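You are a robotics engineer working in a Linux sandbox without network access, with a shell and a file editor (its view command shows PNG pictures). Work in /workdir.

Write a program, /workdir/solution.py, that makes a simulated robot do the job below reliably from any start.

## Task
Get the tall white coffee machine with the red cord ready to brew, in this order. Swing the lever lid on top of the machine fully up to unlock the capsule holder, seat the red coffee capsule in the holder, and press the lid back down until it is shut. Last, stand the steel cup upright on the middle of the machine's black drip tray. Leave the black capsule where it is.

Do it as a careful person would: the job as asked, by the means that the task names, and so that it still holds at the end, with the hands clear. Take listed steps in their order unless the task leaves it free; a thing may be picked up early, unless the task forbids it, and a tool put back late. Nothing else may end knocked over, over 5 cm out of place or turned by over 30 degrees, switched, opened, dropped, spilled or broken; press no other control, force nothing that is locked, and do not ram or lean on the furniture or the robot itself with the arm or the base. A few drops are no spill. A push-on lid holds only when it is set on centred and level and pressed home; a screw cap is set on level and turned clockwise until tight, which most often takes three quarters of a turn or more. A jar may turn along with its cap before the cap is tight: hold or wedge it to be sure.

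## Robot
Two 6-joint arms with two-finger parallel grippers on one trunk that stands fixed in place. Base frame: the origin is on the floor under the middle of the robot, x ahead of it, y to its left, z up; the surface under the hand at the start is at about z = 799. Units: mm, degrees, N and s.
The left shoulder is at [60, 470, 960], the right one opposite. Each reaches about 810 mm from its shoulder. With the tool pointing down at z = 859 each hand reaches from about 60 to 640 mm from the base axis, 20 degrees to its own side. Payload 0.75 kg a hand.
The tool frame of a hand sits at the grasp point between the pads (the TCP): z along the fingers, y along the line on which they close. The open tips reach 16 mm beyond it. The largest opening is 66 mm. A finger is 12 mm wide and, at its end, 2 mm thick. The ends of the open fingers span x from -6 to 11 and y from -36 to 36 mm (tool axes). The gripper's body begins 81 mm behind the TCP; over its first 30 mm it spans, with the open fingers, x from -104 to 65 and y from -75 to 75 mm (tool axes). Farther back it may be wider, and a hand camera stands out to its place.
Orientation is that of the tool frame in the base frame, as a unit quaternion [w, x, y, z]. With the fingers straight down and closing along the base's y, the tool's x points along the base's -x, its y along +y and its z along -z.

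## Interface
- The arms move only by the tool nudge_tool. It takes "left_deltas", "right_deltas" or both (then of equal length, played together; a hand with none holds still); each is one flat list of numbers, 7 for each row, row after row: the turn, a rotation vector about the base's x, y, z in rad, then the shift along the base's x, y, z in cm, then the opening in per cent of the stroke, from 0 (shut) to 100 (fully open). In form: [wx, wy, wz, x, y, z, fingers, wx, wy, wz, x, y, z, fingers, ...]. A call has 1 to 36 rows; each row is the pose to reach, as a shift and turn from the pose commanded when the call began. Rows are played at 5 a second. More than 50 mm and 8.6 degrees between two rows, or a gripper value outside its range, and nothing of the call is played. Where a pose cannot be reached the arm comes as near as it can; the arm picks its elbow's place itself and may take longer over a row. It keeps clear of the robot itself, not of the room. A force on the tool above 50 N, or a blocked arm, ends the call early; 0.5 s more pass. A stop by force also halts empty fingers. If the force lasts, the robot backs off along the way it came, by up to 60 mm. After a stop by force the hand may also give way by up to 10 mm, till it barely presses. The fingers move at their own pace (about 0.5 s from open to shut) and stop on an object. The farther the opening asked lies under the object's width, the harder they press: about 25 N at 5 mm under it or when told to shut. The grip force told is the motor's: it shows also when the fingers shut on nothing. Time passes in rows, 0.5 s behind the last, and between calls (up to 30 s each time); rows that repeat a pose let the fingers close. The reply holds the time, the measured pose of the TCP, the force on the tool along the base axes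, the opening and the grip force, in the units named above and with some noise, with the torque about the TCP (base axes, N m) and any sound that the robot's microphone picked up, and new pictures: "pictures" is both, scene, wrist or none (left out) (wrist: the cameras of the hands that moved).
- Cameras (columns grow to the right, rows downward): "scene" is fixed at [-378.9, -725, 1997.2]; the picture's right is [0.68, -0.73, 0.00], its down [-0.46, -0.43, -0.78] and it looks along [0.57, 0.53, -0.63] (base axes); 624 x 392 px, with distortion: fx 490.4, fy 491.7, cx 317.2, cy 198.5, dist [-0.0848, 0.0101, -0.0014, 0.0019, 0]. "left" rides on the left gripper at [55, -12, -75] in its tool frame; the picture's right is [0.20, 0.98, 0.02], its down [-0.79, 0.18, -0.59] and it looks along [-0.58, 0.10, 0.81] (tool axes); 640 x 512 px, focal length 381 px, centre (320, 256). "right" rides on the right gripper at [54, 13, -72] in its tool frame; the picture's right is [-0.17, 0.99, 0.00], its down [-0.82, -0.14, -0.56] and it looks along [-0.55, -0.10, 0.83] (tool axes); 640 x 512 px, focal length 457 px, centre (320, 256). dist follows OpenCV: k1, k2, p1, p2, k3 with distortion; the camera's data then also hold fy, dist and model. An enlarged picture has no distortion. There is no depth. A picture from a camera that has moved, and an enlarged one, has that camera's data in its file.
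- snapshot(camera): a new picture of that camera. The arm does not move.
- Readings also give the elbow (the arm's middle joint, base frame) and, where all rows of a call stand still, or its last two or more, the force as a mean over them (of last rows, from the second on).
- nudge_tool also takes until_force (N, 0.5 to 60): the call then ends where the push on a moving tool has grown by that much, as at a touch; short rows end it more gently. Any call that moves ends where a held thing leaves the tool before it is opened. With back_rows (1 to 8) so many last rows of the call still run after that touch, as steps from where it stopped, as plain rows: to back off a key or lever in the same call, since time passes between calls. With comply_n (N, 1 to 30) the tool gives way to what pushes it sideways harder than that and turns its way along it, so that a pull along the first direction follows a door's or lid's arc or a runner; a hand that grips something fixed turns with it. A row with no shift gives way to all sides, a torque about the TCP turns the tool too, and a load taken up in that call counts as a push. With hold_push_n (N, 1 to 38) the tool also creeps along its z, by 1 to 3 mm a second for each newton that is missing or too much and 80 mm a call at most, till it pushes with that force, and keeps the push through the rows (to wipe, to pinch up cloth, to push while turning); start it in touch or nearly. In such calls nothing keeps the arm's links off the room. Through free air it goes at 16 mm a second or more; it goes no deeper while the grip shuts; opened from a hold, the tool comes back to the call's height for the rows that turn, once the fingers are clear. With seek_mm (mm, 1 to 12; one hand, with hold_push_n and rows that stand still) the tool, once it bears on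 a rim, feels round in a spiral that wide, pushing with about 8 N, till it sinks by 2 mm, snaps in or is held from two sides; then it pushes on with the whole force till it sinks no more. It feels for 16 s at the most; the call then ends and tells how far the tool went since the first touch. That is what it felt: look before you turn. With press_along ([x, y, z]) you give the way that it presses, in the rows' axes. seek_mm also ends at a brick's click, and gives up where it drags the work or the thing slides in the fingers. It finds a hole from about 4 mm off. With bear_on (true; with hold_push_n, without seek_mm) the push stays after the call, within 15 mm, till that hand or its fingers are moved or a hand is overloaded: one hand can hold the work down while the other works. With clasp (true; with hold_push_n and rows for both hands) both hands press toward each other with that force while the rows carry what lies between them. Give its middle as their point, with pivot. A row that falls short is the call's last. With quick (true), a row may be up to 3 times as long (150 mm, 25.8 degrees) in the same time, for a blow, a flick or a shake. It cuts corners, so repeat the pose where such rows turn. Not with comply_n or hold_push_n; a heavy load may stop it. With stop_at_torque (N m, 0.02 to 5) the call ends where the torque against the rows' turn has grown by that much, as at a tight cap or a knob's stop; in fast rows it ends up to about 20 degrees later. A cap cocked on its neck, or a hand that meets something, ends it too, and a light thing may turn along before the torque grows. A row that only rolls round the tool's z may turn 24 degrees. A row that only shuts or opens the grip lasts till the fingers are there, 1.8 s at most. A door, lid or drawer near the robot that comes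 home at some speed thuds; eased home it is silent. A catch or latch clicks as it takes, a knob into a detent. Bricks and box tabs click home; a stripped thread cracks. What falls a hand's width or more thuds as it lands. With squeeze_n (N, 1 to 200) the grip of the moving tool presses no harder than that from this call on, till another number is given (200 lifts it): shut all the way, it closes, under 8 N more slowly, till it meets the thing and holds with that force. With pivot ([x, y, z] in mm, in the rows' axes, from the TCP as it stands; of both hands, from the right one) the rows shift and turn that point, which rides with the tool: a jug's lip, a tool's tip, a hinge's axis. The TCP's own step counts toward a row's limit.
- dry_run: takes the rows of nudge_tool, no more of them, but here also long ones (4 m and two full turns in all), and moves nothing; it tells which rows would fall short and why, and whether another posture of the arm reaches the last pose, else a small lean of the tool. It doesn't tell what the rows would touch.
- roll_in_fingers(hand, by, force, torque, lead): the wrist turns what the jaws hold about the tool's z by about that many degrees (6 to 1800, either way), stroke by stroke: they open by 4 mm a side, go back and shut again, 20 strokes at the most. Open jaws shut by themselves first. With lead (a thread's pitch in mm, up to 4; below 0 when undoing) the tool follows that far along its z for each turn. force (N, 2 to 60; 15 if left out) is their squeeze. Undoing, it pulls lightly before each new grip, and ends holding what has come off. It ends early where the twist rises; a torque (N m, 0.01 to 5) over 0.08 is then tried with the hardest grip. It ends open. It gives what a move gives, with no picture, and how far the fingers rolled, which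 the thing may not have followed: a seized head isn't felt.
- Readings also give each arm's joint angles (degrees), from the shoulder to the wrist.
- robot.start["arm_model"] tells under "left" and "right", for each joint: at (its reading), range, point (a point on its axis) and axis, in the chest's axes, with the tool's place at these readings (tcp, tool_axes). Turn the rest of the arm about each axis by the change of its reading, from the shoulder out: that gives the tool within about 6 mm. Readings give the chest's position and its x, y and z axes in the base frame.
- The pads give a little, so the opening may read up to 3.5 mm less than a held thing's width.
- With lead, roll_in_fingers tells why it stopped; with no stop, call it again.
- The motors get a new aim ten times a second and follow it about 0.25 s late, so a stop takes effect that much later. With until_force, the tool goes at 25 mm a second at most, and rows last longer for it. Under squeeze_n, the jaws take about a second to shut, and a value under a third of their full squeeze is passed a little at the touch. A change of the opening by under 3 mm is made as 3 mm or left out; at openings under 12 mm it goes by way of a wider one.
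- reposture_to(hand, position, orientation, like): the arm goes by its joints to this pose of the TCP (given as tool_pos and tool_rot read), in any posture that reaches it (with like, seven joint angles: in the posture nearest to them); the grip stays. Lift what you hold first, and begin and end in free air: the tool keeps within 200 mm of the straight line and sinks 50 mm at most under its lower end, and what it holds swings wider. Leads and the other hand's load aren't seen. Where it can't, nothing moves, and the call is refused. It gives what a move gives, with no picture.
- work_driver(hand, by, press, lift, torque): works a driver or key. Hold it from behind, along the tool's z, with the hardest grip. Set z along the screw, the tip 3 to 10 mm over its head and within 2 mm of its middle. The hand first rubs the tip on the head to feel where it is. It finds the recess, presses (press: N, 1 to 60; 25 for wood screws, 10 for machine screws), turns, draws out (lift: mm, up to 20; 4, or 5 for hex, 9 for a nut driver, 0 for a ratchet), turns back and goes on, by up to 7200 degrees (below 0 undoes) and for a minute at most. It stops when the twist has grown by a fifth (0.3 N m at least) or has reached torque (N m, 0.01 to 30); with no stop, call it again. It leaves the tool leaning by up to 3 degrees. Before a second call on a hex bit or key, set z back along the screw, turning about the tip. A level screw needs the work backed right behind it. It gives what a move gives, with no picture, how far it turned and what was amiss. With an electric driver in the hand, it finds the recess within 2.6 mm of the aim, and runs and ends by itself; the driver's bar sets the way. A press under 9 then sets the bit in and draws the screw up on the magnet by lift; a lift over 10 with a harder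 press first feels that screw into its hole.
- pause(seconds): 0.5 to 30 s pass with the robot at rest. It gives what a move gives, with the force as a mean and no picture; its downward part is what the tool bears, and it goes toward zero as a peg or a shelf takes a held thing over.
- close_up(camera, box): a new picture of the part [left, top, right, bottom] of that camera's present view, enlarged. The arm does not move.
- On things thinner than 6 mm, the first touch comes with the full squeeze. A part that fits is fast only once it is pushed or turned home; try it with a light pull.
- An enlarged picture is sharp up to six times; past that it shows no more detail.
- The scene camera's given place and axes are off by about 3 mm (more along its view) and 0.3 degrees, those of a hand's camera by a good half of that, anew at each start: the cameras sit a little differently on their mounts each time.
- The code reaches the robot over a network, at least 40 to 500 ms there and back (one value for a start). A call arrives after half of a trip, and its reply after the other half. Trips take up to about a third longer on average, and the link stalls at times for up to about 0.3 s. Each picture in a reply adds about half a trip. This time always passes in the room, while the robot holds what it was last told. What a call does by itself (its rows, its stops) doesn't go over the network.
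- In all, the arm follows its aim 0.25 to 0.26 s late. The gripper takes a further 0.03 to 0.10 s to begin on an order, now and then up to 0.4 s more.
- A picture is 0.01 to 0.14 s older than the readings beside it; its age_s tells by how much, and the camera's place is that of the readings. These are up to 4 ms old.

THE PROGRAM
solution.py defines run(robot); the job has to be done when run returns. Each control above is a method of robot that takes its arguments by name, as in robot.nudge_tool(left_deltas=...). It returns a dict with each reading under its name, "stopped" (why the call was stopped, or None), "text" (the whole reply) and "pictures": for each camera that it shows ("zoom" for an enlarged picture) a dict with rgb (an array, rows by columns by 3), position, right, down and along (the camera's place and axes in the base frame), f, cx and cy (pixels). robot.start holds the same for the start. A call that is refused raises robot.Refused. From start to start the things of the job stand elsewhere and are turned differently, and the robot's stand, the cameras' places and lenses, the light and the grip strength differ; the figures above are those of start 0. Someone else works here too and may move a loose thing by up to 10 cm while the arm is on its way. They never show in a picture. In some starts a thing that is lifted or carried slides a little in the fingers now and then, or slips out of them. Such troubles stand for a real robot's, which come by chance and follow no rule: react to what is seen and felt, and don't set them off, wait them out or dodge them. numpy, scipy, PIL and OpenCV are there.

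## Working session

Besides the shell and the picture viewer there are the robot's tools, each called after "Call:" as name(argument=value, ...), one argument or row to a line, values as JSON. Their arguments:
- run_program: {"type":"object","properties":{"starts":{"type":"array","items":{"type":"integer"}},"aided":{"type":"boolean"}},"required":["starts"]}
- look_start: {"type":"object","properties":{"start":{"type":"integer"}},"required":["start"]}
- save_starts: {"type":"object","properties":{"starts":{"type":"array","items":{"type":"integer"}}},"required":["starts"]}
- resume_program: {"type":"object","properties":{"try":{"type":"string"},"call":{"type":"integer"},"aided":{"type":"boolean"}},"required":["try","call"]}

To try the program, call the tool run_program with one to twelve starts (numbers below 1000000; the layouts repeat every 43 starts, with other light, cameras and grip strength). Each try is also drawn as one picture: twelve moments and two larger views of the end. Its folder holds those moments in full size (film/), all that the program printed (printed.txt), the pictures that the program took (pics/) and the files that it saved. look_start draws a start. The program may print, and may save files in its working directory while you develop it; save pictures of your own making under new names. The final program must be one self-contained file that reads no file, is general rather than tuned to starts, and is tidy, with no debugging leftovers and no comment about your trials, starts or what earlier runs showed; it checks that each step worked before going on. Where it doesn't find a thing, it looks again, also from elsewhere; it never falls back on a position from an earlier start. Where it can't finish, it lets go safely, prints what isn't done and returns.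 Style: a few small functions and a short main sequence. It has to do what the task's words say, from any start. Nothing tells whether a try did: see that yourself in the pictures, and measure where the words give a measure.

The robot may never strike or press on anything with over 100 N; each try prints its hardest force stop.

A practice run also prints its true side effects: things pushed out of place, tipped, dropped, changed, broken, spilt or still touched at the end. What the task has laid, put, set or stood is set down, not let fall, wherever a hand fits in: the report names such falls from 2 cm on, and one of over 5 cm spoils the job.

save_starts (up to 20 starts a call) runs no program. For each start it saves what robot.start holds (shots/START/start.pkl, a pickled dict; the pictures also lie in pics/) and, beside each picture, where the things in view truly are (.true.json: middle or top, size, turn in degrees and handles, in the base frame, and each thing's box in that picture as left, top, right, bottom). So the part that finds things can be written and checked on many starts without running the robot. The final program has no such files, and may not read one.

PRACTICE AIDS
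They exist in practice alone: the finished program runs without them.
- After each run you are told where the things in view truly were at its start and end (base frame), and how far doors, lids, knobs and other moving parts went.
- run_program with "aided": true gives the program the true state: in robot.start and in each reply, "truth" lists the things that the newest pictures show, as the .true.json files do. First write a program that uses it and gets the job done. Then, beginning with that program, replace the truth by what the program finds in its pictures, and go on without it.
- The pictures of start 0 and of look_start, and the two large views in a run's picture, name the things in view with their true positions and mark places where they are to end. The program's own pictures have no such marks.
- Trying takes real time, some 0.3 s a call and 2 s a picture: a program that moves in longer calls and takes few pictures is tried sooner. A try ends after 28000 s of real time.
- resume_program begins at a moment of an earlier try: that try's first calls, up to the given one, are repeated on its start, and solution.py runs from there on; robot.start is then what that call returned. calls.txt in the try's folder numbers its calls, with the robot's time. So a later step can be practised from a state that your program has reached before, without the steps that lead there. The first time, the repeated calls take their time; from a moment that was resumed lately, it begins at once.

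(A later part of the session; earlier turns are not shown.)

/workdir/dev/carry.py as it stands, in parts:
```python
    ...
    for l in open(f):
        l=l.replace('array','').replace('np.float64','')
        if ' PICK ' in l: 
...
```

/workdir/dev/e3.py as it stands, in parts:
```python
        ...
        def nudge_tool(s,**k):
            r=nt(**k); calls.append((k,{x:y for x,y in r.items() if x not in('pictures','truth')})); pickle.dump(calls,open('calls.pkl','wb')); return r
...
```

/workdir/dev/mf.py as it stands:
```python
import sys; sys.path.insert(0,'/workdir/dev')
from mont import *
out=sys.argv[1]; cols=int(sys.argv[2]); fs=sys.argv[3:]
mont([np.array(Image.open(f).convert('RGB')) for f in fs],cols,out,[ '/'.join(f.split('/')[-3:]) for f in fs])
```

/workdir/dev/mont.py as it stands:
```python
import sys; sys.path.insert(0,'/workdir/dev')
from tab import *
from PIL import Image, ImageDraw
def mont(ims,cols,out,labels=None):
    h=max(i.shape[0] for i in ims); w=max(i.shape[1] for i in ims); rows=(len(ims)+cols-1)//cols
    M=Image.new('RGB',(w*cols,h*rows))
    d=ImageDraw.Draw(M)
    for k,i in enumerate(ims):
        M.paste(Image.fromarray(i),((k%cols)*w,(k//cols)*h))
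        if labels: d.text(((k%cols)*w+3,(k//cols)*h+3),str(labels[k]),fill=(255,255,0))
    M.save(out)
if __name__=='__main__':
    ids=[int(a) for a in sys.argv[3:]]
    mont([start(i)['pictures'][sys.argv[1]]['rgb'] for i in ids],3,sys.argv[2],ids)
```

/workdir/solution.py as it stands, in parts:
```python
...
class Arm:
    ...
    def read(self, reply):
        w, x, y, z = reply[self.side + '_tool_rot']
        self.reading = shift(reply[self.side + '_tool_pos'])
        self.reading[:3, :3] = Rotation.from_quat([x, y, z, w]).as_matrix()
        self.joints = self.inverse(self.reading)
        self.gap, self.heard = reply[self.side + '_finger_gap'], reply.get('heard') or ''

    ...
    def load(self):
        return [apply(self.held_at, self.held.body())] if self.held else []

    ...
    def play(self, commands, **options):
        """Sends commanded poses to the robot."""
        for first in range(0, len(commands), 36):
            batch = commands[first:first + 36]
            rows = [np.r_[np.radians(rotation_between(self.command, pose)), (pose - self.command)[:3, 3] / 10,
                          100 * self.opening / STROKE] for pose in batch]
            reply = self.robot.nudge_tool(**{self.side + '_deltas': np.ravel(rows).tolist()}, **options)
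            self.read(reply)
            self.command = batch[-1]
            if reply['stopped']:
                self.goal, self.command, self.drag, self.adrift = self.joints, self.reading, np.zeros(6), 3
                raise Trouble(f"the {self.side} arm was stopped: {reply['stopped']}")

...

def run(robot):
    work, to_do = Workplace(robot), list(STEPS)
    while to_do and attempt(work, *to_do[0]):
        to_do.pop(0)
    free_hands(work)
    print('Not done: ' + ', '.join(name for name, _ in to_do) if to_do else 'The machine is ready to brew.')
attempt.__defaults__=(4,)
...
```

Call:
run_program(
  starts=[356,357,358,359,360,361,362,363,364,365,366,367],
)

```text
start 356: the program ran to its end; ended at 357 s after 184 calls; force stops 0; side effects: none; picture: runs/034_start356/film.png
truly, at the start (base frame, mm): capsule lid middle [624.0, -355.0, 1136.0], turned to -0.0 degrees (shut 0.0, open 100.0); coffee capsule middle [427.0, 225.0, 806.0], turned -39.0 degrees; steel cup middle [557.0, 364.0, 834.0], turned -60.0 degrees; coffee machine drip tray top [593.0, -359.0, 859.0], turned -84.0 degrees; long coffee key middle [554.0, -381.0, 1035.0], slid to -0.0 (shut 0.0, open 2.0); espresso key middle [550.0, -345.0, 1035.0], slid to -0.0 (shut 0.0, open 2.0); capsule coffee machine middle [669.0, -350.0, 955.0], turned -84.0 degrees; long spoon middle [389.0, 750.0, 795.0], turned 178.0 degrees
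truly, at the end (base frame, mm): capsule lid middle [624.0, -354.0, 1136.0], turned to -0.0 degrees (shut 0.0, open 100.0); steel cup middle [588.0, -356.0, 901.0], turned -101.0 degrees; coffee machine drip tray top [592.0, -358.0, 859.0], turned -84.0 degrees
truly, parts that move: capsule lid turns from 0 (shut) to 100 (open) degrees: -0 at the start, -0 to 100 on the way, -0 at the end; long coffee key slides from 0 (shut) to 2 (open) mm: -0 at the start, -0 to -0 on the way, -0 at the end; espresso key slides from 0 (shut) to 2 (open) mm: -0 at the start, -0 to -0 on the way, -0 at the end; humidifier mist dial turns from 0 (shut) to 120 (open) degrees: 0 at the start, 0 to 0 on the way, 0 at the end; long counter near door turns from 0 (shut) to 100 (open) degrees: 0 at the start, 0 to 0 on the way, 0 at the end; long counter far door turns from 0 (shut) to 100 (open) degrees: 0 at the start, 0 to 0 on the way, 0 at the end
The machine is ready to brew.

start 357: the program ran to its end; ended at 245 s after 135 calls; force stops 0; side effects: none; picture: runs/034_start357/film.png
truly, at the start (base frame, mm): capsule lid middle [391.0, -838.0, 1143.0], turned to -0.0 degrees (shut 0.0, open 100.0); coffee capsule middle [549.0, -332.0, 813.0], turned 52.0 degrees; capsule holder top [386.0, -836.0, 1104.0], turned -120.0 degrees; steel cup middle [750.0, -279.0, 839.0], turned -139.0 degrees; coffee machine drip tray top [363.0, -823.0, 866.0], turned -120.0 degrees; long coffee key middle [319.0, -818.0, 1042.0], slid to -0.0 (shut 0.0, open 2.0); espresso key middle [337.0, -787.0, 1042.0], slid to -0.0 (shut 0.0, open 2.0); capsule coffee machine middle [430.0, -862.0, 961.0], turned -120.0 degrees
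truly, at the end (base frame, mm): capsule lid middle [390.0, -839.0, 1143.0], turned to -0.0 degrees (shut 0.0, open 100.0); steel cup middle [362.0, -821.0, 906.0], turned 175.0 degrees; coffee machine drip tray top [363.0, -824.0, 866.0], turned -120.0 degrees
truly, parts that move: capsule lid turns from 0 (shut) to 100 (open) degrees: -0 at the start, -0 to 100 on the way, -0 at the end; long coffee key slides from 0 (shut) to 2 (open) mm: -0 at the start, -0 to -0 on the way, -0 at the end; espresso key slides from 0 (shut) to 2 (open) mm: -0 at the start, -0 to -0 on the way, -0 at the end; humidifier mist dial turns from 0 (shut) to 120 (open) degrees: 0 at the start, 0 to 0 on the way, 0 at the end; long counter near door turns from 0 (shut) to 100 (open) degrees: 0 at the start, 0 to 0 on the way, 0 at the end; long counter far door turns from 0 (shut) to 100 (open) degrees: 0 at the start, 0 to 0 on the way, 0 at the end; toaster lever slides from 0 (shut) to 76 (open) mm: -0 at the start, -0 to -0 on the way, -0 at the end; toaster browning dial turns from 0 (shut) to 250 (open) degrees: 100 at the start, 100 to 100 on the way, 100 at the end
The machine is ready to brew.

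start 358: the program ran to its end; ended at 310 s after 177 calls; force stops 0; side effects: none; picture: runs/034_start358/film.png
truly, at the start (base frame, mm): capsule lid middle [564.0, -292.0, 1147.0], turned to -0.0 degrees (shut 0.0, open 100.0); coffee capsule middle [322.0, 160.0, 816.0], turned 130.0 degrees; capsule holder top [559.0, -293.0, 1107.0], turned -79.0 degrees; steel cup middle [291.0, 420.0, 845.0], turned 150.0 degrees; coffee machine drip tray top [533.0, -298.0, 869.0], turned -79.0 degrees; humidifier tank middle [625.0, 550.0, 957.0], turned -87.0 degrees; humidifier mist dial middle [544.0, 491.0, 844.0], turned to 0.0 degrees (shut 0.0, open 120.0); capsule coffee machine middle [608.0, -284.0, 965.0], turned -79.0 degrees; television power key middle [648.0, -679.0, 1067.0], slid to -0.0 (shut 0.0, open 2.0); humidifier middle [626.0, 520.0, 927.0], turned -87.0 degrees
truly, at the end (base frame, mm): capsule lid middle [564.0, -291.0, 1147.0], turned to -0.0 degrees (shut 0.0, open 100.0); capsule holder top [559.0, -293.0, 1107.0], turned -79.0 degrees; steel cup middle [532.0, -295.0, 912.0], turned -161.0 degrees; coffee machine drip tray top [533.0, -298.0, 869.0], turned -79.0 degrees; humidifier mist dial middle [544.0, 491.0, 844.0], turned to 0.0 degrees (shut 0.0, open 120.0); humidifier tank middle [625.0, 550.0, 957.0], turned -87.0 degrees; capsule coffee machine middle [608.0, -283.0, 965.0], turned -79.0 degrees
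truly, parts that move: capsule lid turns from 0 (shut) to 100 (open) degrees: -0 at the start, -0 to 100 on the way, -0 at the end; humidifier mist dial turns from 0 (shut) to 120 (open) degrees: 0 at the start, 0 to 0 on the way, 0 at the end; television power key slides from 0 (shut) to 2 (open) mm: -0 at the start, -0 to -0 on the way, -0 at the end; toaster browning dial turns from 0 (shut) to 250 (open) degrees: 100 at the start, 100 to 100 on the way, 100 at the end; toaster cancel button slides from 0 (shut) to 2 (open) mm: -0 at the start, -0 to -0 on the way, -0 at the end; espresso key slides from 0 (shut) to 2 (open) mm: -0 at the start, -0 to -0 on the way, -0 at the end; long coffee key slides from 0 (shut) to 2 (open) mm: -0 at the start, -0 to -0 on the way, -0 at the end
Trying to stand the cup on the tray: the right arm was stopped: stopped in row 7 (right hand): the held thing left the tool; the commanded pose is now the measured one
The machine is ready to brew.

start 359: the program ran to its end; ended at 298 s after 180 calls; force stops 0; side effects: none; picture: runs/034_start359/film.png
truly, at the start (base frame, mm): capsule lid middle [555.0, -320.0, 1141.0], turned to -0.0 degrees (shut 0.0, open 100.0); coffee capsule middle [475.0, 208.0, 810.0], turned 20.0 degrees; capsule holder top [550.0, -321.0, 1102.0], turned -87.0 degrees; steel cup middle [536.0, 293.0, 838.0], turned 84.0 degrees; coffee machine drip tray top [523.0, -322.0, 864.0], turned -87.0 degrees; capsule coffee machine middle [600.0, -319.0, 959.0], turned -87.0 degrees
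truly, at the end (base frame, mm): capsule lid middle [555.0, -320.0, 1141.0], turned to -0.0 degrees (shut 0.0, open 100.0); coffee capsule middle [554.0, -322.0, 1115.0], turned -39.0 degrees; capsule holder top [550.0, -321.0, 1102.0], turned -87.0 degrees; steel cup middle [522.0, -321.0, 905.0], turned 76.0 degrees; coffee machine drip tray top [523.0, -323.0, 864.0], turned -87.0 degrees; long coffee key middle [484.0, -343.0, 1040.0], slid to -0.0 (shut 0.0, open 2.0); espresso key middle [482.0, -307.0, 1040.0], slid to -0.0 (shut 0.0, open 2.0); capsule coffee machine middle [600.0, -319.0, 959.0], turned -87.0 degrees
truly, parts that move: capsule lid turns from 0 (shut) to 100 (open) degrees: -0 at the start, -0 to 100 on the way, -0 at the end; long coffee key slides from 0 (shut) to 2 (open) mm: -0 at the start, -0 to -0 on the way, -0 at the end; espresso key slides from 0 (shut) to 2 (open) mm: -0 at the start, -0 to -0 on the way, -0 at the end; humidifier mist dial turns from 0 (shut) to 120 (open) degrees: 0 at the start, 0 to 0 on the way, 0 at the end
The machine is ready to brew.

start 360: the program ran to its end; ended at 335 s after 178 calls; force stops 0; side effects: none; picture: runs/034_start360/film.png
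truly, at the start (base frame, mm): capsule lid middle [552.0, -319.0, 1145.0], turned to -0.0 degrees (shut 0.0, open 100.0); coffee capsule middle [384.0, 146.0, 814.0], turned -116.0 degrees; capsule holder top [548.0, -320.0, 1106.0], turned -86.0 degrees; steel cup middle [355.0, 382.0, 843.0], turned -2.0 degrees; coffee machine drip tray top [521.0, -321.0, 868.0], turned -86.0 degrees; capsule coffee machine middle [598.0, -316.0, 963.0], turned -86.0 degrees
truly, at the end (base frame, mm): capsule lid middle [552.0, -319.0, 1145.0], turned to -0.0 degrees (shut 0.0, open 100.0); coffee capsule middle [550.0, -321.0, 1119.0], turned -163.0 degrees; capsule holder top [548.0, -320.0, 1106.0], turned -86.0 degrees; steel cup middle [520.0, -319.0, 910.0], turned -64.0 degrees; coffee machine drip tray top [521.0, -321.0, 868.0], turned -86.0 degrees; long coffee key middle [482.0, -342.0, 1044.0], slid to -0.0 (shut 0.0, open 2.0); capsule coffee machine middle [598.0, -316.0, 963.0], turned -86.0 degrees
truly, parts that move: capsule lid turns from 0 (shut) to 100 (open) degrees: -0 at the start, -0 to 100 on the way, -0 at the end; long coffee key slides from 0 (shut) to 2 (open) mm: -0 at the start, -0 to -0 on the way, -0 at the end; espresso key slides from 0 (shut) to 2 (open) mm: -0 at the start, -0 to -0 on the way, -0 at the end; humidifier mist dial turns from 0 (shut) to 120 (open) degrees: 0 at the start, 0 to 0 on the way, 0 at the end
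The machine is ready to brew.

start 361: the program ran to its end; ended at 278 s after 163 calls; force stops 0; side effects: none; picture: runs/034_start361/film.png
truly, at the start (base frame, mm): capsule lid middle [514.0, -369.0, 1149.0], turned to -0.0 degrees (shut 0.0, open 100.0); coffee capsule middle [329.0, 181.0, 819.0], turned -132.0 degrees; steel cup middle [436.0, 218.0, 844.0], turned -123.0 degrees; coffee machine drip tray top [483.0, -370.0, 872.0], turned -89.0 degrees; long coffee key middle [443.0, -389.0, 1048.0], slid to -0.0 (shut 0.0, open 2.0); espresso key middle [442.0, -353.0, 1048.0], slid to -0.0 (shut 0.0, open 2.0); capsule coffee machine middle [560.0, -368.0, 967.0], turned -89.0 degrees; long spoon middle [378.0, 753.0, 807.0], turned 173.0 degrees; coffee machine tank middle [660.0, -366.0, 945.0], turned -89.0 degrees
truly, at the end (base frame, mm): capsule lid middle [514.0, -369.0, 1149.0], turned to -0.0 degrees (shut 0.0, open 100.0); steel cup middle [484.0, -369.0, 911.0], turned -139.0 degrees; coffee machine drip tray top [483.0, -370.0, 872.0], turned -89.0 degrees; long coffee key middle [443.0, -389.0, 1048.0], slid to -0.0 (shut 0.0, open 2.0); espresso key middle [442.0, -353.0, 1048.0], slid to -0.0 (shut 0.0, open 2.0); long spoon middle [378.0, 753.0, 807.0], turned 173.0 degrees; capsule coffee machine middle [560.0, -368.0, 967.0], turned -89.0 degrees; toaster browning dial middle [504.0, 737.0, 843.0], turned to 100.0 degrees (shut 0.0, open 250.0)
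truly, parts that move: capsule lid turns from 0 (shut) to 100 (open) degrees: -0 at the start, -0 to 100 on the way, -0 at the end; long coffee key slides from 0 (shut) to 2 (open) mm: -0 at the start, -0 to -0 on the way, -0 at the end; espresso key slides from 0 (shut) to 2 (open) mm: -0 at the start, -0 to -0 on the way, -0 at the end; toaster browning dial turns from 0 (shut) to 250 (open) degrees: 100 at the start, 100 to 100 on the way, 100 at the end; humidifier mist dial turns from 0 (shut) to 120 (open) degrees: 0 at the start, 0 to 0 on the way, 0 at the end; long counter near door turns from 0 (shut) to 100 (open) degrees: 0 at the start, 0 to 0 on the way, 0 at the end; long counter far door turns from 0 (shut) to 100 (open) degrees: 0 at the start, 0 to 0 on the way, 0 at the end
The machine is ready to brew.

start 362: the program ran to its end; ended at 352 s after 188 calls; force stops 0; side effects: none; picture: runs/034_start362/film.png
truly, at the start (base frame, mm): capsule lid middle [594.0, -287.0, 1144.0], turned to -0.0 degrees (shut 0.0, open 100.0); coffee capsule middle [481.0, 186.0, 814.0], turned 175.0 degrees; steel cup middle [447.0, 300.0, 838.0], turned 25.0 degrees; long coffee key middle [524.0, -311.0, 1043.0], slid to -0.0 (shut 0.0, open 2.0); espresso key middle [521.0, -275.0, 1043.0], slid to -0.0 (shut 0.0, open 2.0); television power key middle [637.0, -681.0, 1065.0], slid to -0.0 (shut 0.0, open 2.0); capsule coffee machine middle [639.0, -283.0, 962.0], turned -85.0 degrees
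truly, at the end (base frame, mm): capsule lid middle [594.0, -286.0, 1144.0], turned to -0.0 degrees (shut 0.0, open 100.0); coffee capsule middle [592.0, -285.0, 1119.0], turned 110.0 degrees; steel cup middle [562.0, -312.0, 905.0], turned -6.0 degrees; long coffee key middle [524.0, -311.0, 1043.0], slid to -0.0 (shut 0.0, open 2.0); espresso key middle [521.0, -275.0, 1043.0], slid to -0.0 (shut 0.0, open 2.0); long spoon middle [388.0, 824.0, 802.0], turned 177.0 degrees
truly, parts that move: capsule lid turns from 0 (shut) to 100 (open) degrees: -0 at the start, -0 to 100 on the way, -0 at the end; long coffee key slides from 0 (shut) to 2 (open) mm: -0 at the start, -0 to -0 on the way, -0 at the end; espresso key slides from 0 (shut) to 2 (open) mm: -0 at the start, -0 to -0 on the way, -0 at the end; television power key slides from 0 (shut) to 2 (open) mm: -0 at the start, -0 to -0 on the way, -0 at the end; humidifier mist dial turns from 0 (shut) to 120 (open) degrees: 0 at the start, 0 to 0 on the way, 0 at the end; long counter near door turns from 0 (shut) to 100 (open) degrees: 0 at the start, 0 to 0 on the way, 0 at the end; long counter far door turns from 0 (shut) to 100 (open) degrees: 0 at the start, 0 to 0 on the way, 0 at the end
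Trying to stand the cup on the tray: the cup does not stand on the middle of the tray
Trying to stand the cup on the tray: the cup does not stand on the middle of the tray
Trying to stand the cup on the tray: the cup does not stand on the middle of the tray
Trying to stand the cup on the tray: the cup does not stand on the middle of the tray
Not done: stand the cup on the tray

start 363: the program ran to its end; ended at 182 s after 120 calls; force stops 0; side effects: none; picture: runs/034_start363/film.png
truly, at the start (base frame, mm): capsule lid middle [533.0, -330.0, 1153.0], turned to -0.0 degrees (shut 0.0, open 100.0); coffee capsule middle [397.0, 221.0, 822.0], turned 136.0 degrees; steel cup middle [322.0, 264.0, 851.0], turned 110.0 degrees; coffee machine drip tray top [502.0, -333.0, 876.0], turned -85.0 degrees; long coffee key middle [463.0, -355.0, 1052.0], slid to -0.0 (shut 0.0, open 2.0); capsule coffee machine middle [579.0, -326.0, 971.0], turned -85.0 degrees; humidifier mist dial middle [589.0, 451.0, 851.0], turned to 0.0 degrees (shut 0.0, open 120.0); humidifier tank middle [675.0, 502.0, 964.0], turned -93.0 degrees; long spoon middle [318.0, 779.0, 811.0], turned 177.0 degrees
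truly, at the end (base frame, mm): capsule lid middle [623.0, -321.0, 1212.0], turned to 99.1 degrees (shut 0.0, open 100.0); coffee capsule middle [397.0, 221.0, 822.0], turned 136.0 degrees; capsule holder top [529.0, -331.0, 1114.0], turned -85.0 degrees; steel cup middle [339.0, 202.0, 851.0], turned 110.0 degrees; coffee machine drip tray top [502.0, -333.0, 876.0], turned -85.0 degrees; long coffee key middle [463.0, -355.0, 1052.0], slid to -0.0 (shut 0.0, open 2.0); long spoon middle [318.0, 779.0, 811.0], turned 177.0 degrees; capsule coffee machine middle [579.0, -326.0, 971.0], turned -85.0 degrees; humidifier mist dial middle [589.0, 451.0, 851.0], turned to 0.0 degrees (shut 0.0, open 120.0)
truly, parts that move: capsule lid turns from 0 (shut) to 100 (open) degrees: -0 at the start, -0 to 99.1 on the way, 99.1 at the end; long coffee key slides from 0 (shut) to 2 (open) mm: -0 at the start, -0 to -0 on the way, -0 at the end; humidifier mist dial turns from 0 (shut) to 120 (open) degrees: 0 at the start, 0 to 0 on the way, 0 at the end; toaster browning dial turns from 0 (shut) to 250 (open) degrees: 100 at the start, 100 to 100 on the way, 100 at the end; espresso key slides from 0 (shut) to 2 (open) mm: -0 at the start, -0 to -0 on the way, -0 at the end
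Trying to seat the red capsule: the steel cup does not stand where it was expected
Trying to seat the red capsule: the red capsule does not stand where it was expected
Trying to seat the red capsule: the red capsule does not stand where it was expected
Trying to seat the red capsule: the red capsule does not stand where it was expected
Not done: seat the red capsule, press the lid shut, stand the cup on the tray

start 364: the program ran to its end; ended at 262 s after 136 calls; force stops 0; side effects: none; picture: runs/034_start364/film.png
truly, at the start (base frame, mm): capsule lid middle [371.0, -852.0, 1142.0], turned to -0.0 degrees (shut 0.0, open 100.0); coffee capsule middle [626.0, -444.0, 812.0], turned -112.0 degrees; capsule holder top [367.0, -849.0, 1103.0], turned -127.0 degrees; steel cup middle [543.0, -342.0, 836.0], turned 97.0 degrees; coffee machine drip tray top [346.0, -833.0, 865.0], turned -127.0 degrees; long coffee key middle [303.0, -823.0, 1041.0], slid to -0.0 (shut 0.0, open 2.0); espresso key middle [325.0, -794.0, 1041.0], slid to -0.0 (shut 0.0, open 2.0); capsule coffee machine middle [407.0, -880.0, 960.0], turned -127.0 degrees
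truly, at the end (base frame, mm): capsule lid middle [371.0, -852.0, 1142.0], turned to -0.0 degrees (shut 0.0, open 100.0); coffee capsule middle [367.0, -848.0, 1117.0], turned -166.0 degrees; capsule holder top [367.0, -850.0, 1103.0], turned -127.0 degrees; steel cup middle [342.0, -833.0, 903.0], turned 34.0 degrees; coffee machine drip tray top [345.0, -834.0, 865.0], turned -127.0 degrees
truly, parts that move: capsule lid turns from 0 (shut) to 100 (open) degrees: -0 at the start, -0 to 100 on the way, -0 at the end; long coffee key slides from 0 (shut) to 2 (open) mm: -0 at the start, -0 to -0 on the way, -0 at the end; espresso key slides from 0 (shut) to 2 (open) mm: -0 at the start, -0 to -0 on the way, -0 at the end; humidifier mist dial turns from 0 (shut) to 120 (open) degrees: 0 at the start, 0 to 0 on the way, 0 at the end; long counter near door turns from 0 (shut) to 100 (open) degrees: 0 at the start, 0 to 0 on the way, 0 at the end; long counter far door turns from 0 (shut) to 100 (open) degrees: 0 at the start, 0 to 0 on the way, 0 at the end
The machine is ready to brew.

start 365: the program ran to its end; ended at 261 s after 132 calls; force stops 0; side effects: none; picture: runs/034_start365/film.png
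truly, at the start (base frame, mm): capsule lid middle [442.0, -764.0, 1144.0], turned to -0.0 degrees (shut 0.0, open 100.0); coffee capsule middle [699.0, -302.0, 813.0], turned -106.0 degrees; steel cup middle [725.0, -214.0, 840.0], turned -51.0 degrees; coffee machine drip tray top [415.0, -748.0, 867.0], turned -121.0 degrees; long coffee key middle [370.0, -743.0, 1043.0], slid to -0.0 (shut 0.0, open 2.0); espresso key middle [389.0, -712.0, 1043.0], slid to -0.0 (shut 0.0, open 2.0); capsule coffee machine middle [481.0, -787.0, 962.0], turned -121.0 degrees
truly, at the end (base frame, mm): capsule lid middle [443.0, -763.0, 1144.0], turned to -0.0 degrees (shut 0.0, open 100.0); coffee capsule middle [441.0, -761.0, 1118.0], turned -150.0 degrees; steel cup middle [411.0, -747.0, 907.0], turned -62.0 degrees; espresso key middle [390.0, -711.0, 1043.0], slid to -0.0 (shut 0.0, open 2.0); long coffee key middle [371.0, -742.0, 1043.0], slid to -0.0 (shut 0.0, open 2.0); capsule coffee machine middle [481.0, -787.0, 962.0], turned -121.0 degrees
truly, parts that move: capsule lid turns from 0 (shut) to 100 (open) degrees: -0 at the start, -0 to 100 on the way, -0 at the end; long coffee key slides from 0 (shut) to 2 (open) mm: -0 at the start, -0 to -0 on the way, -0 at the end; espresso key slides from 0 (shut) to 2 (open) mm: -0 at the start, -0 to -0 on the way, -0 at the end; humidifier mist dial turns from 0 (shut) to 120 (open) degrees: 0 at the start, 0 to 0 on the way, 0 at the end; long counter near door turns from 0 (shut) to 100 (open) degrees: 0 at the start, 0 to 0 on the way, 0 at the end; long counter far door turns from 0 (shut) to 100 (open) degrees: 0 at the start, 0 to 0 on the way, 0 at the end
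The machine is ready to brew.

start 366: the program ran to its end; ended at 243 s after 133 calls; force stops 0; side effects: none; picture: runs/034_start366/film.png
truly, at the start (base frame, mm): capsule lid middle [456.0, -807.0, 1143.0], turned to -0.0 degrees (shut 0.0, open 100.0); coffee capsule middle [690.0, -340.0, 812.0], turned -88.0 degrees; capsule holder top [452.0, -805.0, 1104.0], turned -121.0 degrees; steel cup middle [665.0, -201.0, 838.0], turned 58.0 degrees; coffee machine drip tray top [428.0, -791.0, 866.0], turned -121.0 degrees; long coffee key middle [384.0, -786.0, 1042.0], slid to -0.0 (shut 0.0, open 2.0); espresso key middle [403.0, -755.0, 1042.0], slid to -0.0 (shut 0.0, open 2.0); capsule coffee machine middle [494.0, -831.0, 961.0], turned -121.0 degrees
truly, at the end (base frame, mm): capsule lid middle [456.0, -807.0, 1143.0], turned to -0.0 degrees (shut 0.0, open 100.0); coffee capsule middle [454.0, -807.0, 1117.0], turned -128.0 degrees; capsule holder top [451.0, -805.0, 1104.0], turned -121.0 degrees; steel cup middle [426.0, -789.0, 905.0], turned -29.0 degrees; coffee machine drip tray top [428.0, -791.0, 866.0], turned -121.0 degrees
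truly, parts that move: capsule lid turns from 0 (shut) to 100 (open) degrees: -0 at the start, -0 to 100 on the way, -0 at the end; long coffee key slides from 0 (shut) to 2 (open) mm: -0 at the start, -0 to -0 on the way, -0 at the end; espresso key slides from 0 (shut) to 2 (open) mm: -0 at the start, -0 to -0 on the way, -0 at the end; humidifier mist dial turns from 0 (shut) to 120 (open) degrees: 0 at the start, 0 to 0 on the way, 0 at the end; long counter near door turns from 0 (shut) to 100 (open) degrees: 0 at the start, 0 to 0 on the way, 0 at the end; long counter far door turns from 0 (shut) to 100 (open) degrees: 0 at the start, 0 to 0 on the way, 0 at the end
The machine is ready to brew.

start 367: the program ran to its end; ended at 396 s after 194 calls; force stops 0; side effects: none; picture: runs/034_start367/film.png
truly, at the start (base frame, mm): capsule lid middle [555.0, -289.0, 1142.0], turned to -0.0 degrees (shut 0.0, open 100.0); coffee capsule middle [290.0, 308.0, 812.0], turned -75.0 degrees; steel cup middle [441.0, 324.0, 838.0], turned 6.0 degrees; coffee machine drip tray top [524.0, -294.0, 865.0], turned -81.0 degrees; capsule coffee machine middle [600.0, -282.0, 961.0], turned -81.0 degrees; humidifier mist dial middle [556.0, 494.0, 840.0], turned to 0.0 degrees (shut 0.0, open 120.0); humidifier tank middle [639.0, 551.0, 953.0], turned -89.0 degrees
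truly, at the end (base frame, mm): capsule lid middle [555.0, -288.0, 1142.0], turned to -0.0 degrees (shut 0.0, open 100.0); steel cup middle [526.0, -292.0, 905.0], turned -20.0 degrees; humidifier mist dial middle [556.0, 494.0, 840.0], turned to 0.0 degrees (shut 0.0, open 120.0); capsule coffee machine middle [600.0, -282.0, 961.0], turned -81.0 degrees
truly, parts that move: capsule lid turns from 0 (shut) to 100 (open) degrees: -0 at the start, -0 to 100 on the way, -0 at the end; humidifier mist dial turns from 0 (shut) to 120 (open) degrees: 0 at the start, 0 to 0 on the way, 0 at the end; toaster browning dial turns from 0 (shut) to 250 (open) degrees: 100 at the start, 100 to 100 on the way, 100 at the end; espresso key slides from 0 (shut) to 2 (open) mm: -0 at the start, -0 to -0 on the way, -0 at the end; long coffee key slides from 0 (shut) to 2 (open) mm: -0 at the start, -0 to -0 on the way, -0 at the end; long counter near door turns from 0 (shut) to 100 (open) degrees: 0 at the start, 0 to 0 on the way, 0 at the end; long counter far door turns from 0 (shut) to 100 (open) degrees: 0 at the start, 0 to 0 on the way, 0 at the end
The machine is ready to brew.
```

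```bash
cd /workdir && ./lg 362 'PICK right steel' -m | grep -v -e correct -e sight -e travel | sed -E 's/np.float64//; s/array//; s/ q \[[^]]*\]//' | head -48 | cut -c1-120; ./lg 363 'DONE swing' | grep -v -e correct -e sight | sed -E 's/np.float64//; s/array//' | head -16 | cut -c1-120; ls runs/034_start363 | grep ov_0[3-6] | cut -c4-6 | uniq | tr '\n' ' '
```

```text
== /workdir/runs/034_start362
137 PICK right steel cup 11.7 -15.0 45.0
138   mv r 20 [334.4 -30.9 949.2] e [0.1 1.3 0.9] F [-5 -11 1] 49.6
140 inspect steel cup [432.3 8.4 881.7] (([441.2, -8 , 872.6]), (1.6)) 
140 spare [611.7 141.4 813.7]
141   mv r 8 [401.4 -3.8 900.5] e [0 0.3 0.7] F [-8 -11 3] 49.6
143 inspect steel cup [440.8 -7.9 872.7] (([441.3, -7.7, 872.5]), (1.2)) 
144   mv r 2 [416.6 9.2 892.2] e [-0.2 1.7 2 ] F [-7 -13 3] 49.6
145   mv r 7 [433.3 21.1 869.3] e [-0.3 0.8 0.4] F [-9 -13 5] 49.6
146   fingers 0 9.3
147   mv r 6 [435.2 20.8 888.2] e [0.2 -0.9 0.1] F [0 0 -10] 4.6
149 hold 4.6 [6.9 -27 -10.7] False 
149 VIA 10.4 [51.8 17.6 112.2 -70.2 24.4 85.5]
150   mv r 11 [431.9 -134.1 897.7] e [0 -1.4 -0.6] F [10 12 -6] 4.6
151   mv r 13 [473.3 -259 970.9] e [-0.5 -0.5 -0.9] F [10 10 -5] 4.6
153 hold 4.6 [6.9 -27 -10.7] False 
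154   mv r 9 [533.1 -261.3 965.2] e [-0.5 1 -0.6] F [-11 -7 -1] 4.6
155   mv r 2 [533.2 -263.2 952.9] e [-0.5 -0.8 -0.9] F [0 3 4] 4.6
156   mv r 1 [533.7 -262.6 951 ] e [0.1 -0.2 -0.3] F [0 2 5] 4.6
157   mv r 1 [533.7 -262.5 948.8] e [0 -0.2 0 ] F [1 2 5] 4.6
158   mv r 1 [534 -262.6 946.4] e [0.4 -0.2 0.1] F [0 3 5] 4.6
159   mv r 1 [534.5 -262.1 944.7] e [0.8 0.2 0.9] F [0 3 5] 4.6
160   mv r 1 [534.4 -262.1 944.5] e [0.7 0.3 3.2] F [0 2 6] 4.6
161   mv r 1 [534.6 -261.3 944.1] e [0.2 0.8 -0.4] F [0 0 -4] 4.6
161 PUT 2.3 [-0.9 -0.4 0 0.1 0.8 3.2]
161 STAND 9 
161 release 
162   fingers 50 49.6
163   mv r 12 [490.1 -258.5 992.4] e [0.3 -0.1 1.2] F [12 7 -4] 49.6
163 released 
164   mv r 1 [467.1 -277.1 999.6] e [-1.1 -0.1 -0.2] F [13 8 -2] 65.5
165   mv r 9 [418 -286.9 1062.3] e [0.6 -0.3 1.8] F [0 2 -9] 65.5
167 cup on tray [-5.4 7 76.1] 0.77 
168   mv r 13 [430.5 -322.7 939.3] e [-0.8 -0.1 1.3] F [1 2 6] 35.7
169   mv r 6 [482.3 -278.5 916.1] e [-0.9 1.5 0.6] F [-9 -6 3] 35.7
170   mv r 7 [510.2 -279.7 892.9] e [0.1 2.1 -0.1] F [-9 -6 4] 35.7
171   mv r 7 [522.6 -282.2 894.4] e [0.6 0.4 1.4] F [-11 -4 3] 35.7
172   mv r 9 [460.5 -279.4 929.3] e [-1 -0.8 1.3] F [10 7 -8] 35.7
173   mv r 12 [416.5 -286.9 1062.6] e [-0.9 -0.3 2.1] F [2 1 -9] 65.5
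175 cup on tray [-0.9 -23.9 75.9] 0.64 
175 TROUBLE the cup does not stand on the middle of the tray
176   mv r 13 [195.7 -469.4 1002.4] e [-0.4 0.1 1.2] F [8 3 4] 65.5
177   mv r 13 [417.7 -286.6 1061.7] e [0.3 -0 1.2] F [-9 -8 -5] 65.5
179 cup on tray [-1.5 -23.5 76.3] 0.16 
179 TROUBLE the cup does not stand on the middle of the tray
180   mv r 13 [195.7 -468.4 1002 ] e [-0.5 0.9 0.5] F [9 3 4] 65.5
181   mv r 13 [417.6 -287.6 1061.6] e [0.2 -1 1.1] F [-10 -7 -3] 65.5
183 cup on tray [-0.8 -23.8 75.7] 0.59 
== /workdir/runs/034_start363
30 DONE swing the lid up
31 PICK left steel cup 11.7 -15.0 65.0
34 inspect steel cup [324.4 253.7 884.2] (([314.4, 265.8, 896.2]), (0.5)) 
34 spare [521.7 82.3 830.5]
37 inspect steel cup [315.6 266.7 893.6] False 
37 TROUBLE the steel cup does not stand where it was expected
38 PICK left red capsule 11.1 0.0 72.0
41 inspect red capsule [398.5 204.7 831.2] False 
41 TROUBLE the red capsule does not stand where it was expected
45 seated False 
81 found [407 202.4 824.5] 
81 PICK left red capsule 11.7 0.0 72.0
84 inspect red capsule [407 202.4 832.3] False 
84 TROUBLE the red capsule does not stand where it was expected
88 seated False 
030 034 037 041 045 047 052 053 057 058 062 063 067 068 
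```

```bash
cd /workdir && cp solution.py /tmp/sol_keep.py && python3 - <<'E'
import pickle
C=pickle.load(open('runs/034_start362/calls.pkl','rb'))
lines=open('runs/034_start362/calls.txt').read().split('\n')
ts={int(l.split()[0]):float(l.split()[1]) for l in lines if l and l.split()[0].isdigit()}
sel=[(n,k) for n,k,r in C if n=='nudge_tool' and ts[167]<r['time_s']<=ts[173]+.01]
print(len(sel))
open('solution.py','w').write('CALLS='+repr([{a:(list(map(float,b)) if isinstance(b,list) else b) for a,b in k.items()} for n,k in sel])+'''
def run(robot):
    for k in CALLS:
        r=robot.nudge_tool(**k,pictures='both')
        print(r['right_tool_pos'],[(t['centre'],t['yaw'],t['tilt']) for t in r['truth'] if t['name']=='steel cup'])
''')
E
```

```text
6
```

Call:
resume_program(
  try="034_start362",
  call=167,
  aided=true,
)

```text
start 362: the program ran to its end; ended at 321 s after 6 calls; force stops 0; side effects: none; picture: runs/035_start362/film.png
truly, at the start (base frame, mm): capsule lid middle [594.0, -287.0, 1144.0], turned to -0.0 degrees (shut 0.0, open 100.0); coffee capsule middle [481.0, 186.0, 814.0], turned 175.0 degrees; steel cup middle [447.0, 300.0, 838.0], turned 25.0 degrees; long coffee key middle [524.0, -311.0, 1043.0], slid to -0.0 (shut 0.0, open 2.0); espresso key middle [521.0, -275.0, 1043.0], slid to -0.0 (shut 0.0, open 2.0); television power key middle [637.0, -681.0, 1065.0], slid to -0.0 (shut 0.0, open 2.0); capsule coffee machine middle [639.0, -283.0, 962.0], turned -85.0 degrees
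truly, at the end (base frame, mm): capsule lid middle [594.0, -286.0, 1144.0], turned to -0.0 degrees (shut 0.0, open 100.0); coffee capsule middle [592.0, -285.0, 1119.0], turned 110.0 degrees; steel cup middle [562.0, -312.0, 905.0], turned -6.0 degrees; coffee machine drip tray top [563.0, -289.0, 867.0], turned -85.0 degrees; espresso key middle [521.0, -275.0, 1043.0], slid to -0.0 (shut 0.0, open 2.0); long coffee key middle [524.0, -311.0, 1043.0], slid to -0.0 (shut 0.0, open 2.0); capsule coffee machine middle [639.0, -283.0, 962.0], turned -85.0 degrees; coffee machine tank middle [739.0, -275.0, 940.0], turned -85.0 degrees; long spoon middle [388.0, 824.0, 802.0], turned 177.0 degrees
truly, parts that move: capsule lid turns from 0 (shut) to 100 (open) degrees: -0 at the start, -0 to 100 on the way, -0 at the end; long coffee key slides from 0 (shut) to 2 (open) mm: -0 at the start, -0 to -0 on the way, -0 at the end; espresso key slides from 0 (shut) to 2 (open) mm: -0 at the start, -0 to -0 on the way, -0 at the end; television power key slides from 0 (shut) to 2 (open) mm: -0 at the start, -0 to -0 on the way, -0 at the end; humidifier mist dial turns from 0 (shut) to 120 (open) degrees: 0 at the start, 0 to 0 on the way, 0 at the end; long counter near door turns from 0 (shut) to 100 (open) degrees: 0 at the start, 0 to 0 on the way, 0 at the end; long counter far door turns from 0 (shut) to 100 (open) degrees: 0 at the start, 0 to 0 on the way, 0 at the end
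[428.8, -314.2, 938.0] [([556.0, -282.0, 905.0], -3.0, 0)]
[479.4, -268.2, 914.7] [([562.0, -312.0, 905.0], -6.0, 0)]
[508.5, -270.3, 893.7] [([562.0, -312.0, 905.0], -6.0, 0)]
[520.8, -271.5, 894.6] [([562.0, -312.0, 905.0], -6.0, 0)]
[457.7, -270.0, 928.5] [([562.0, -312.0, 905.0], -6.0, 0)]
[412.0, -283.8, 1058.1] [([562.0, -312.0, 905.0], -6.0, 0)]
```

```bash
cd /workdir && cp /tmp/sol_keep.py solution.py; r=runs/034_start363; python3 dev/mf.py dev/m1.png 3 $(ls $r/ov_041* | head -1) $(ls $r/ov_047* | head -1) $(ls $r/ov_084* | head -1); python3 -c "
import cv2; i=cv2.imread('dev/m1.png'); cv2.imwrite('dev/m1.png',cv2.resize(i,None,fx=.7,fy=.7,interpolation=cv2.INTER_AREA))"
```

```text
(no output)
```

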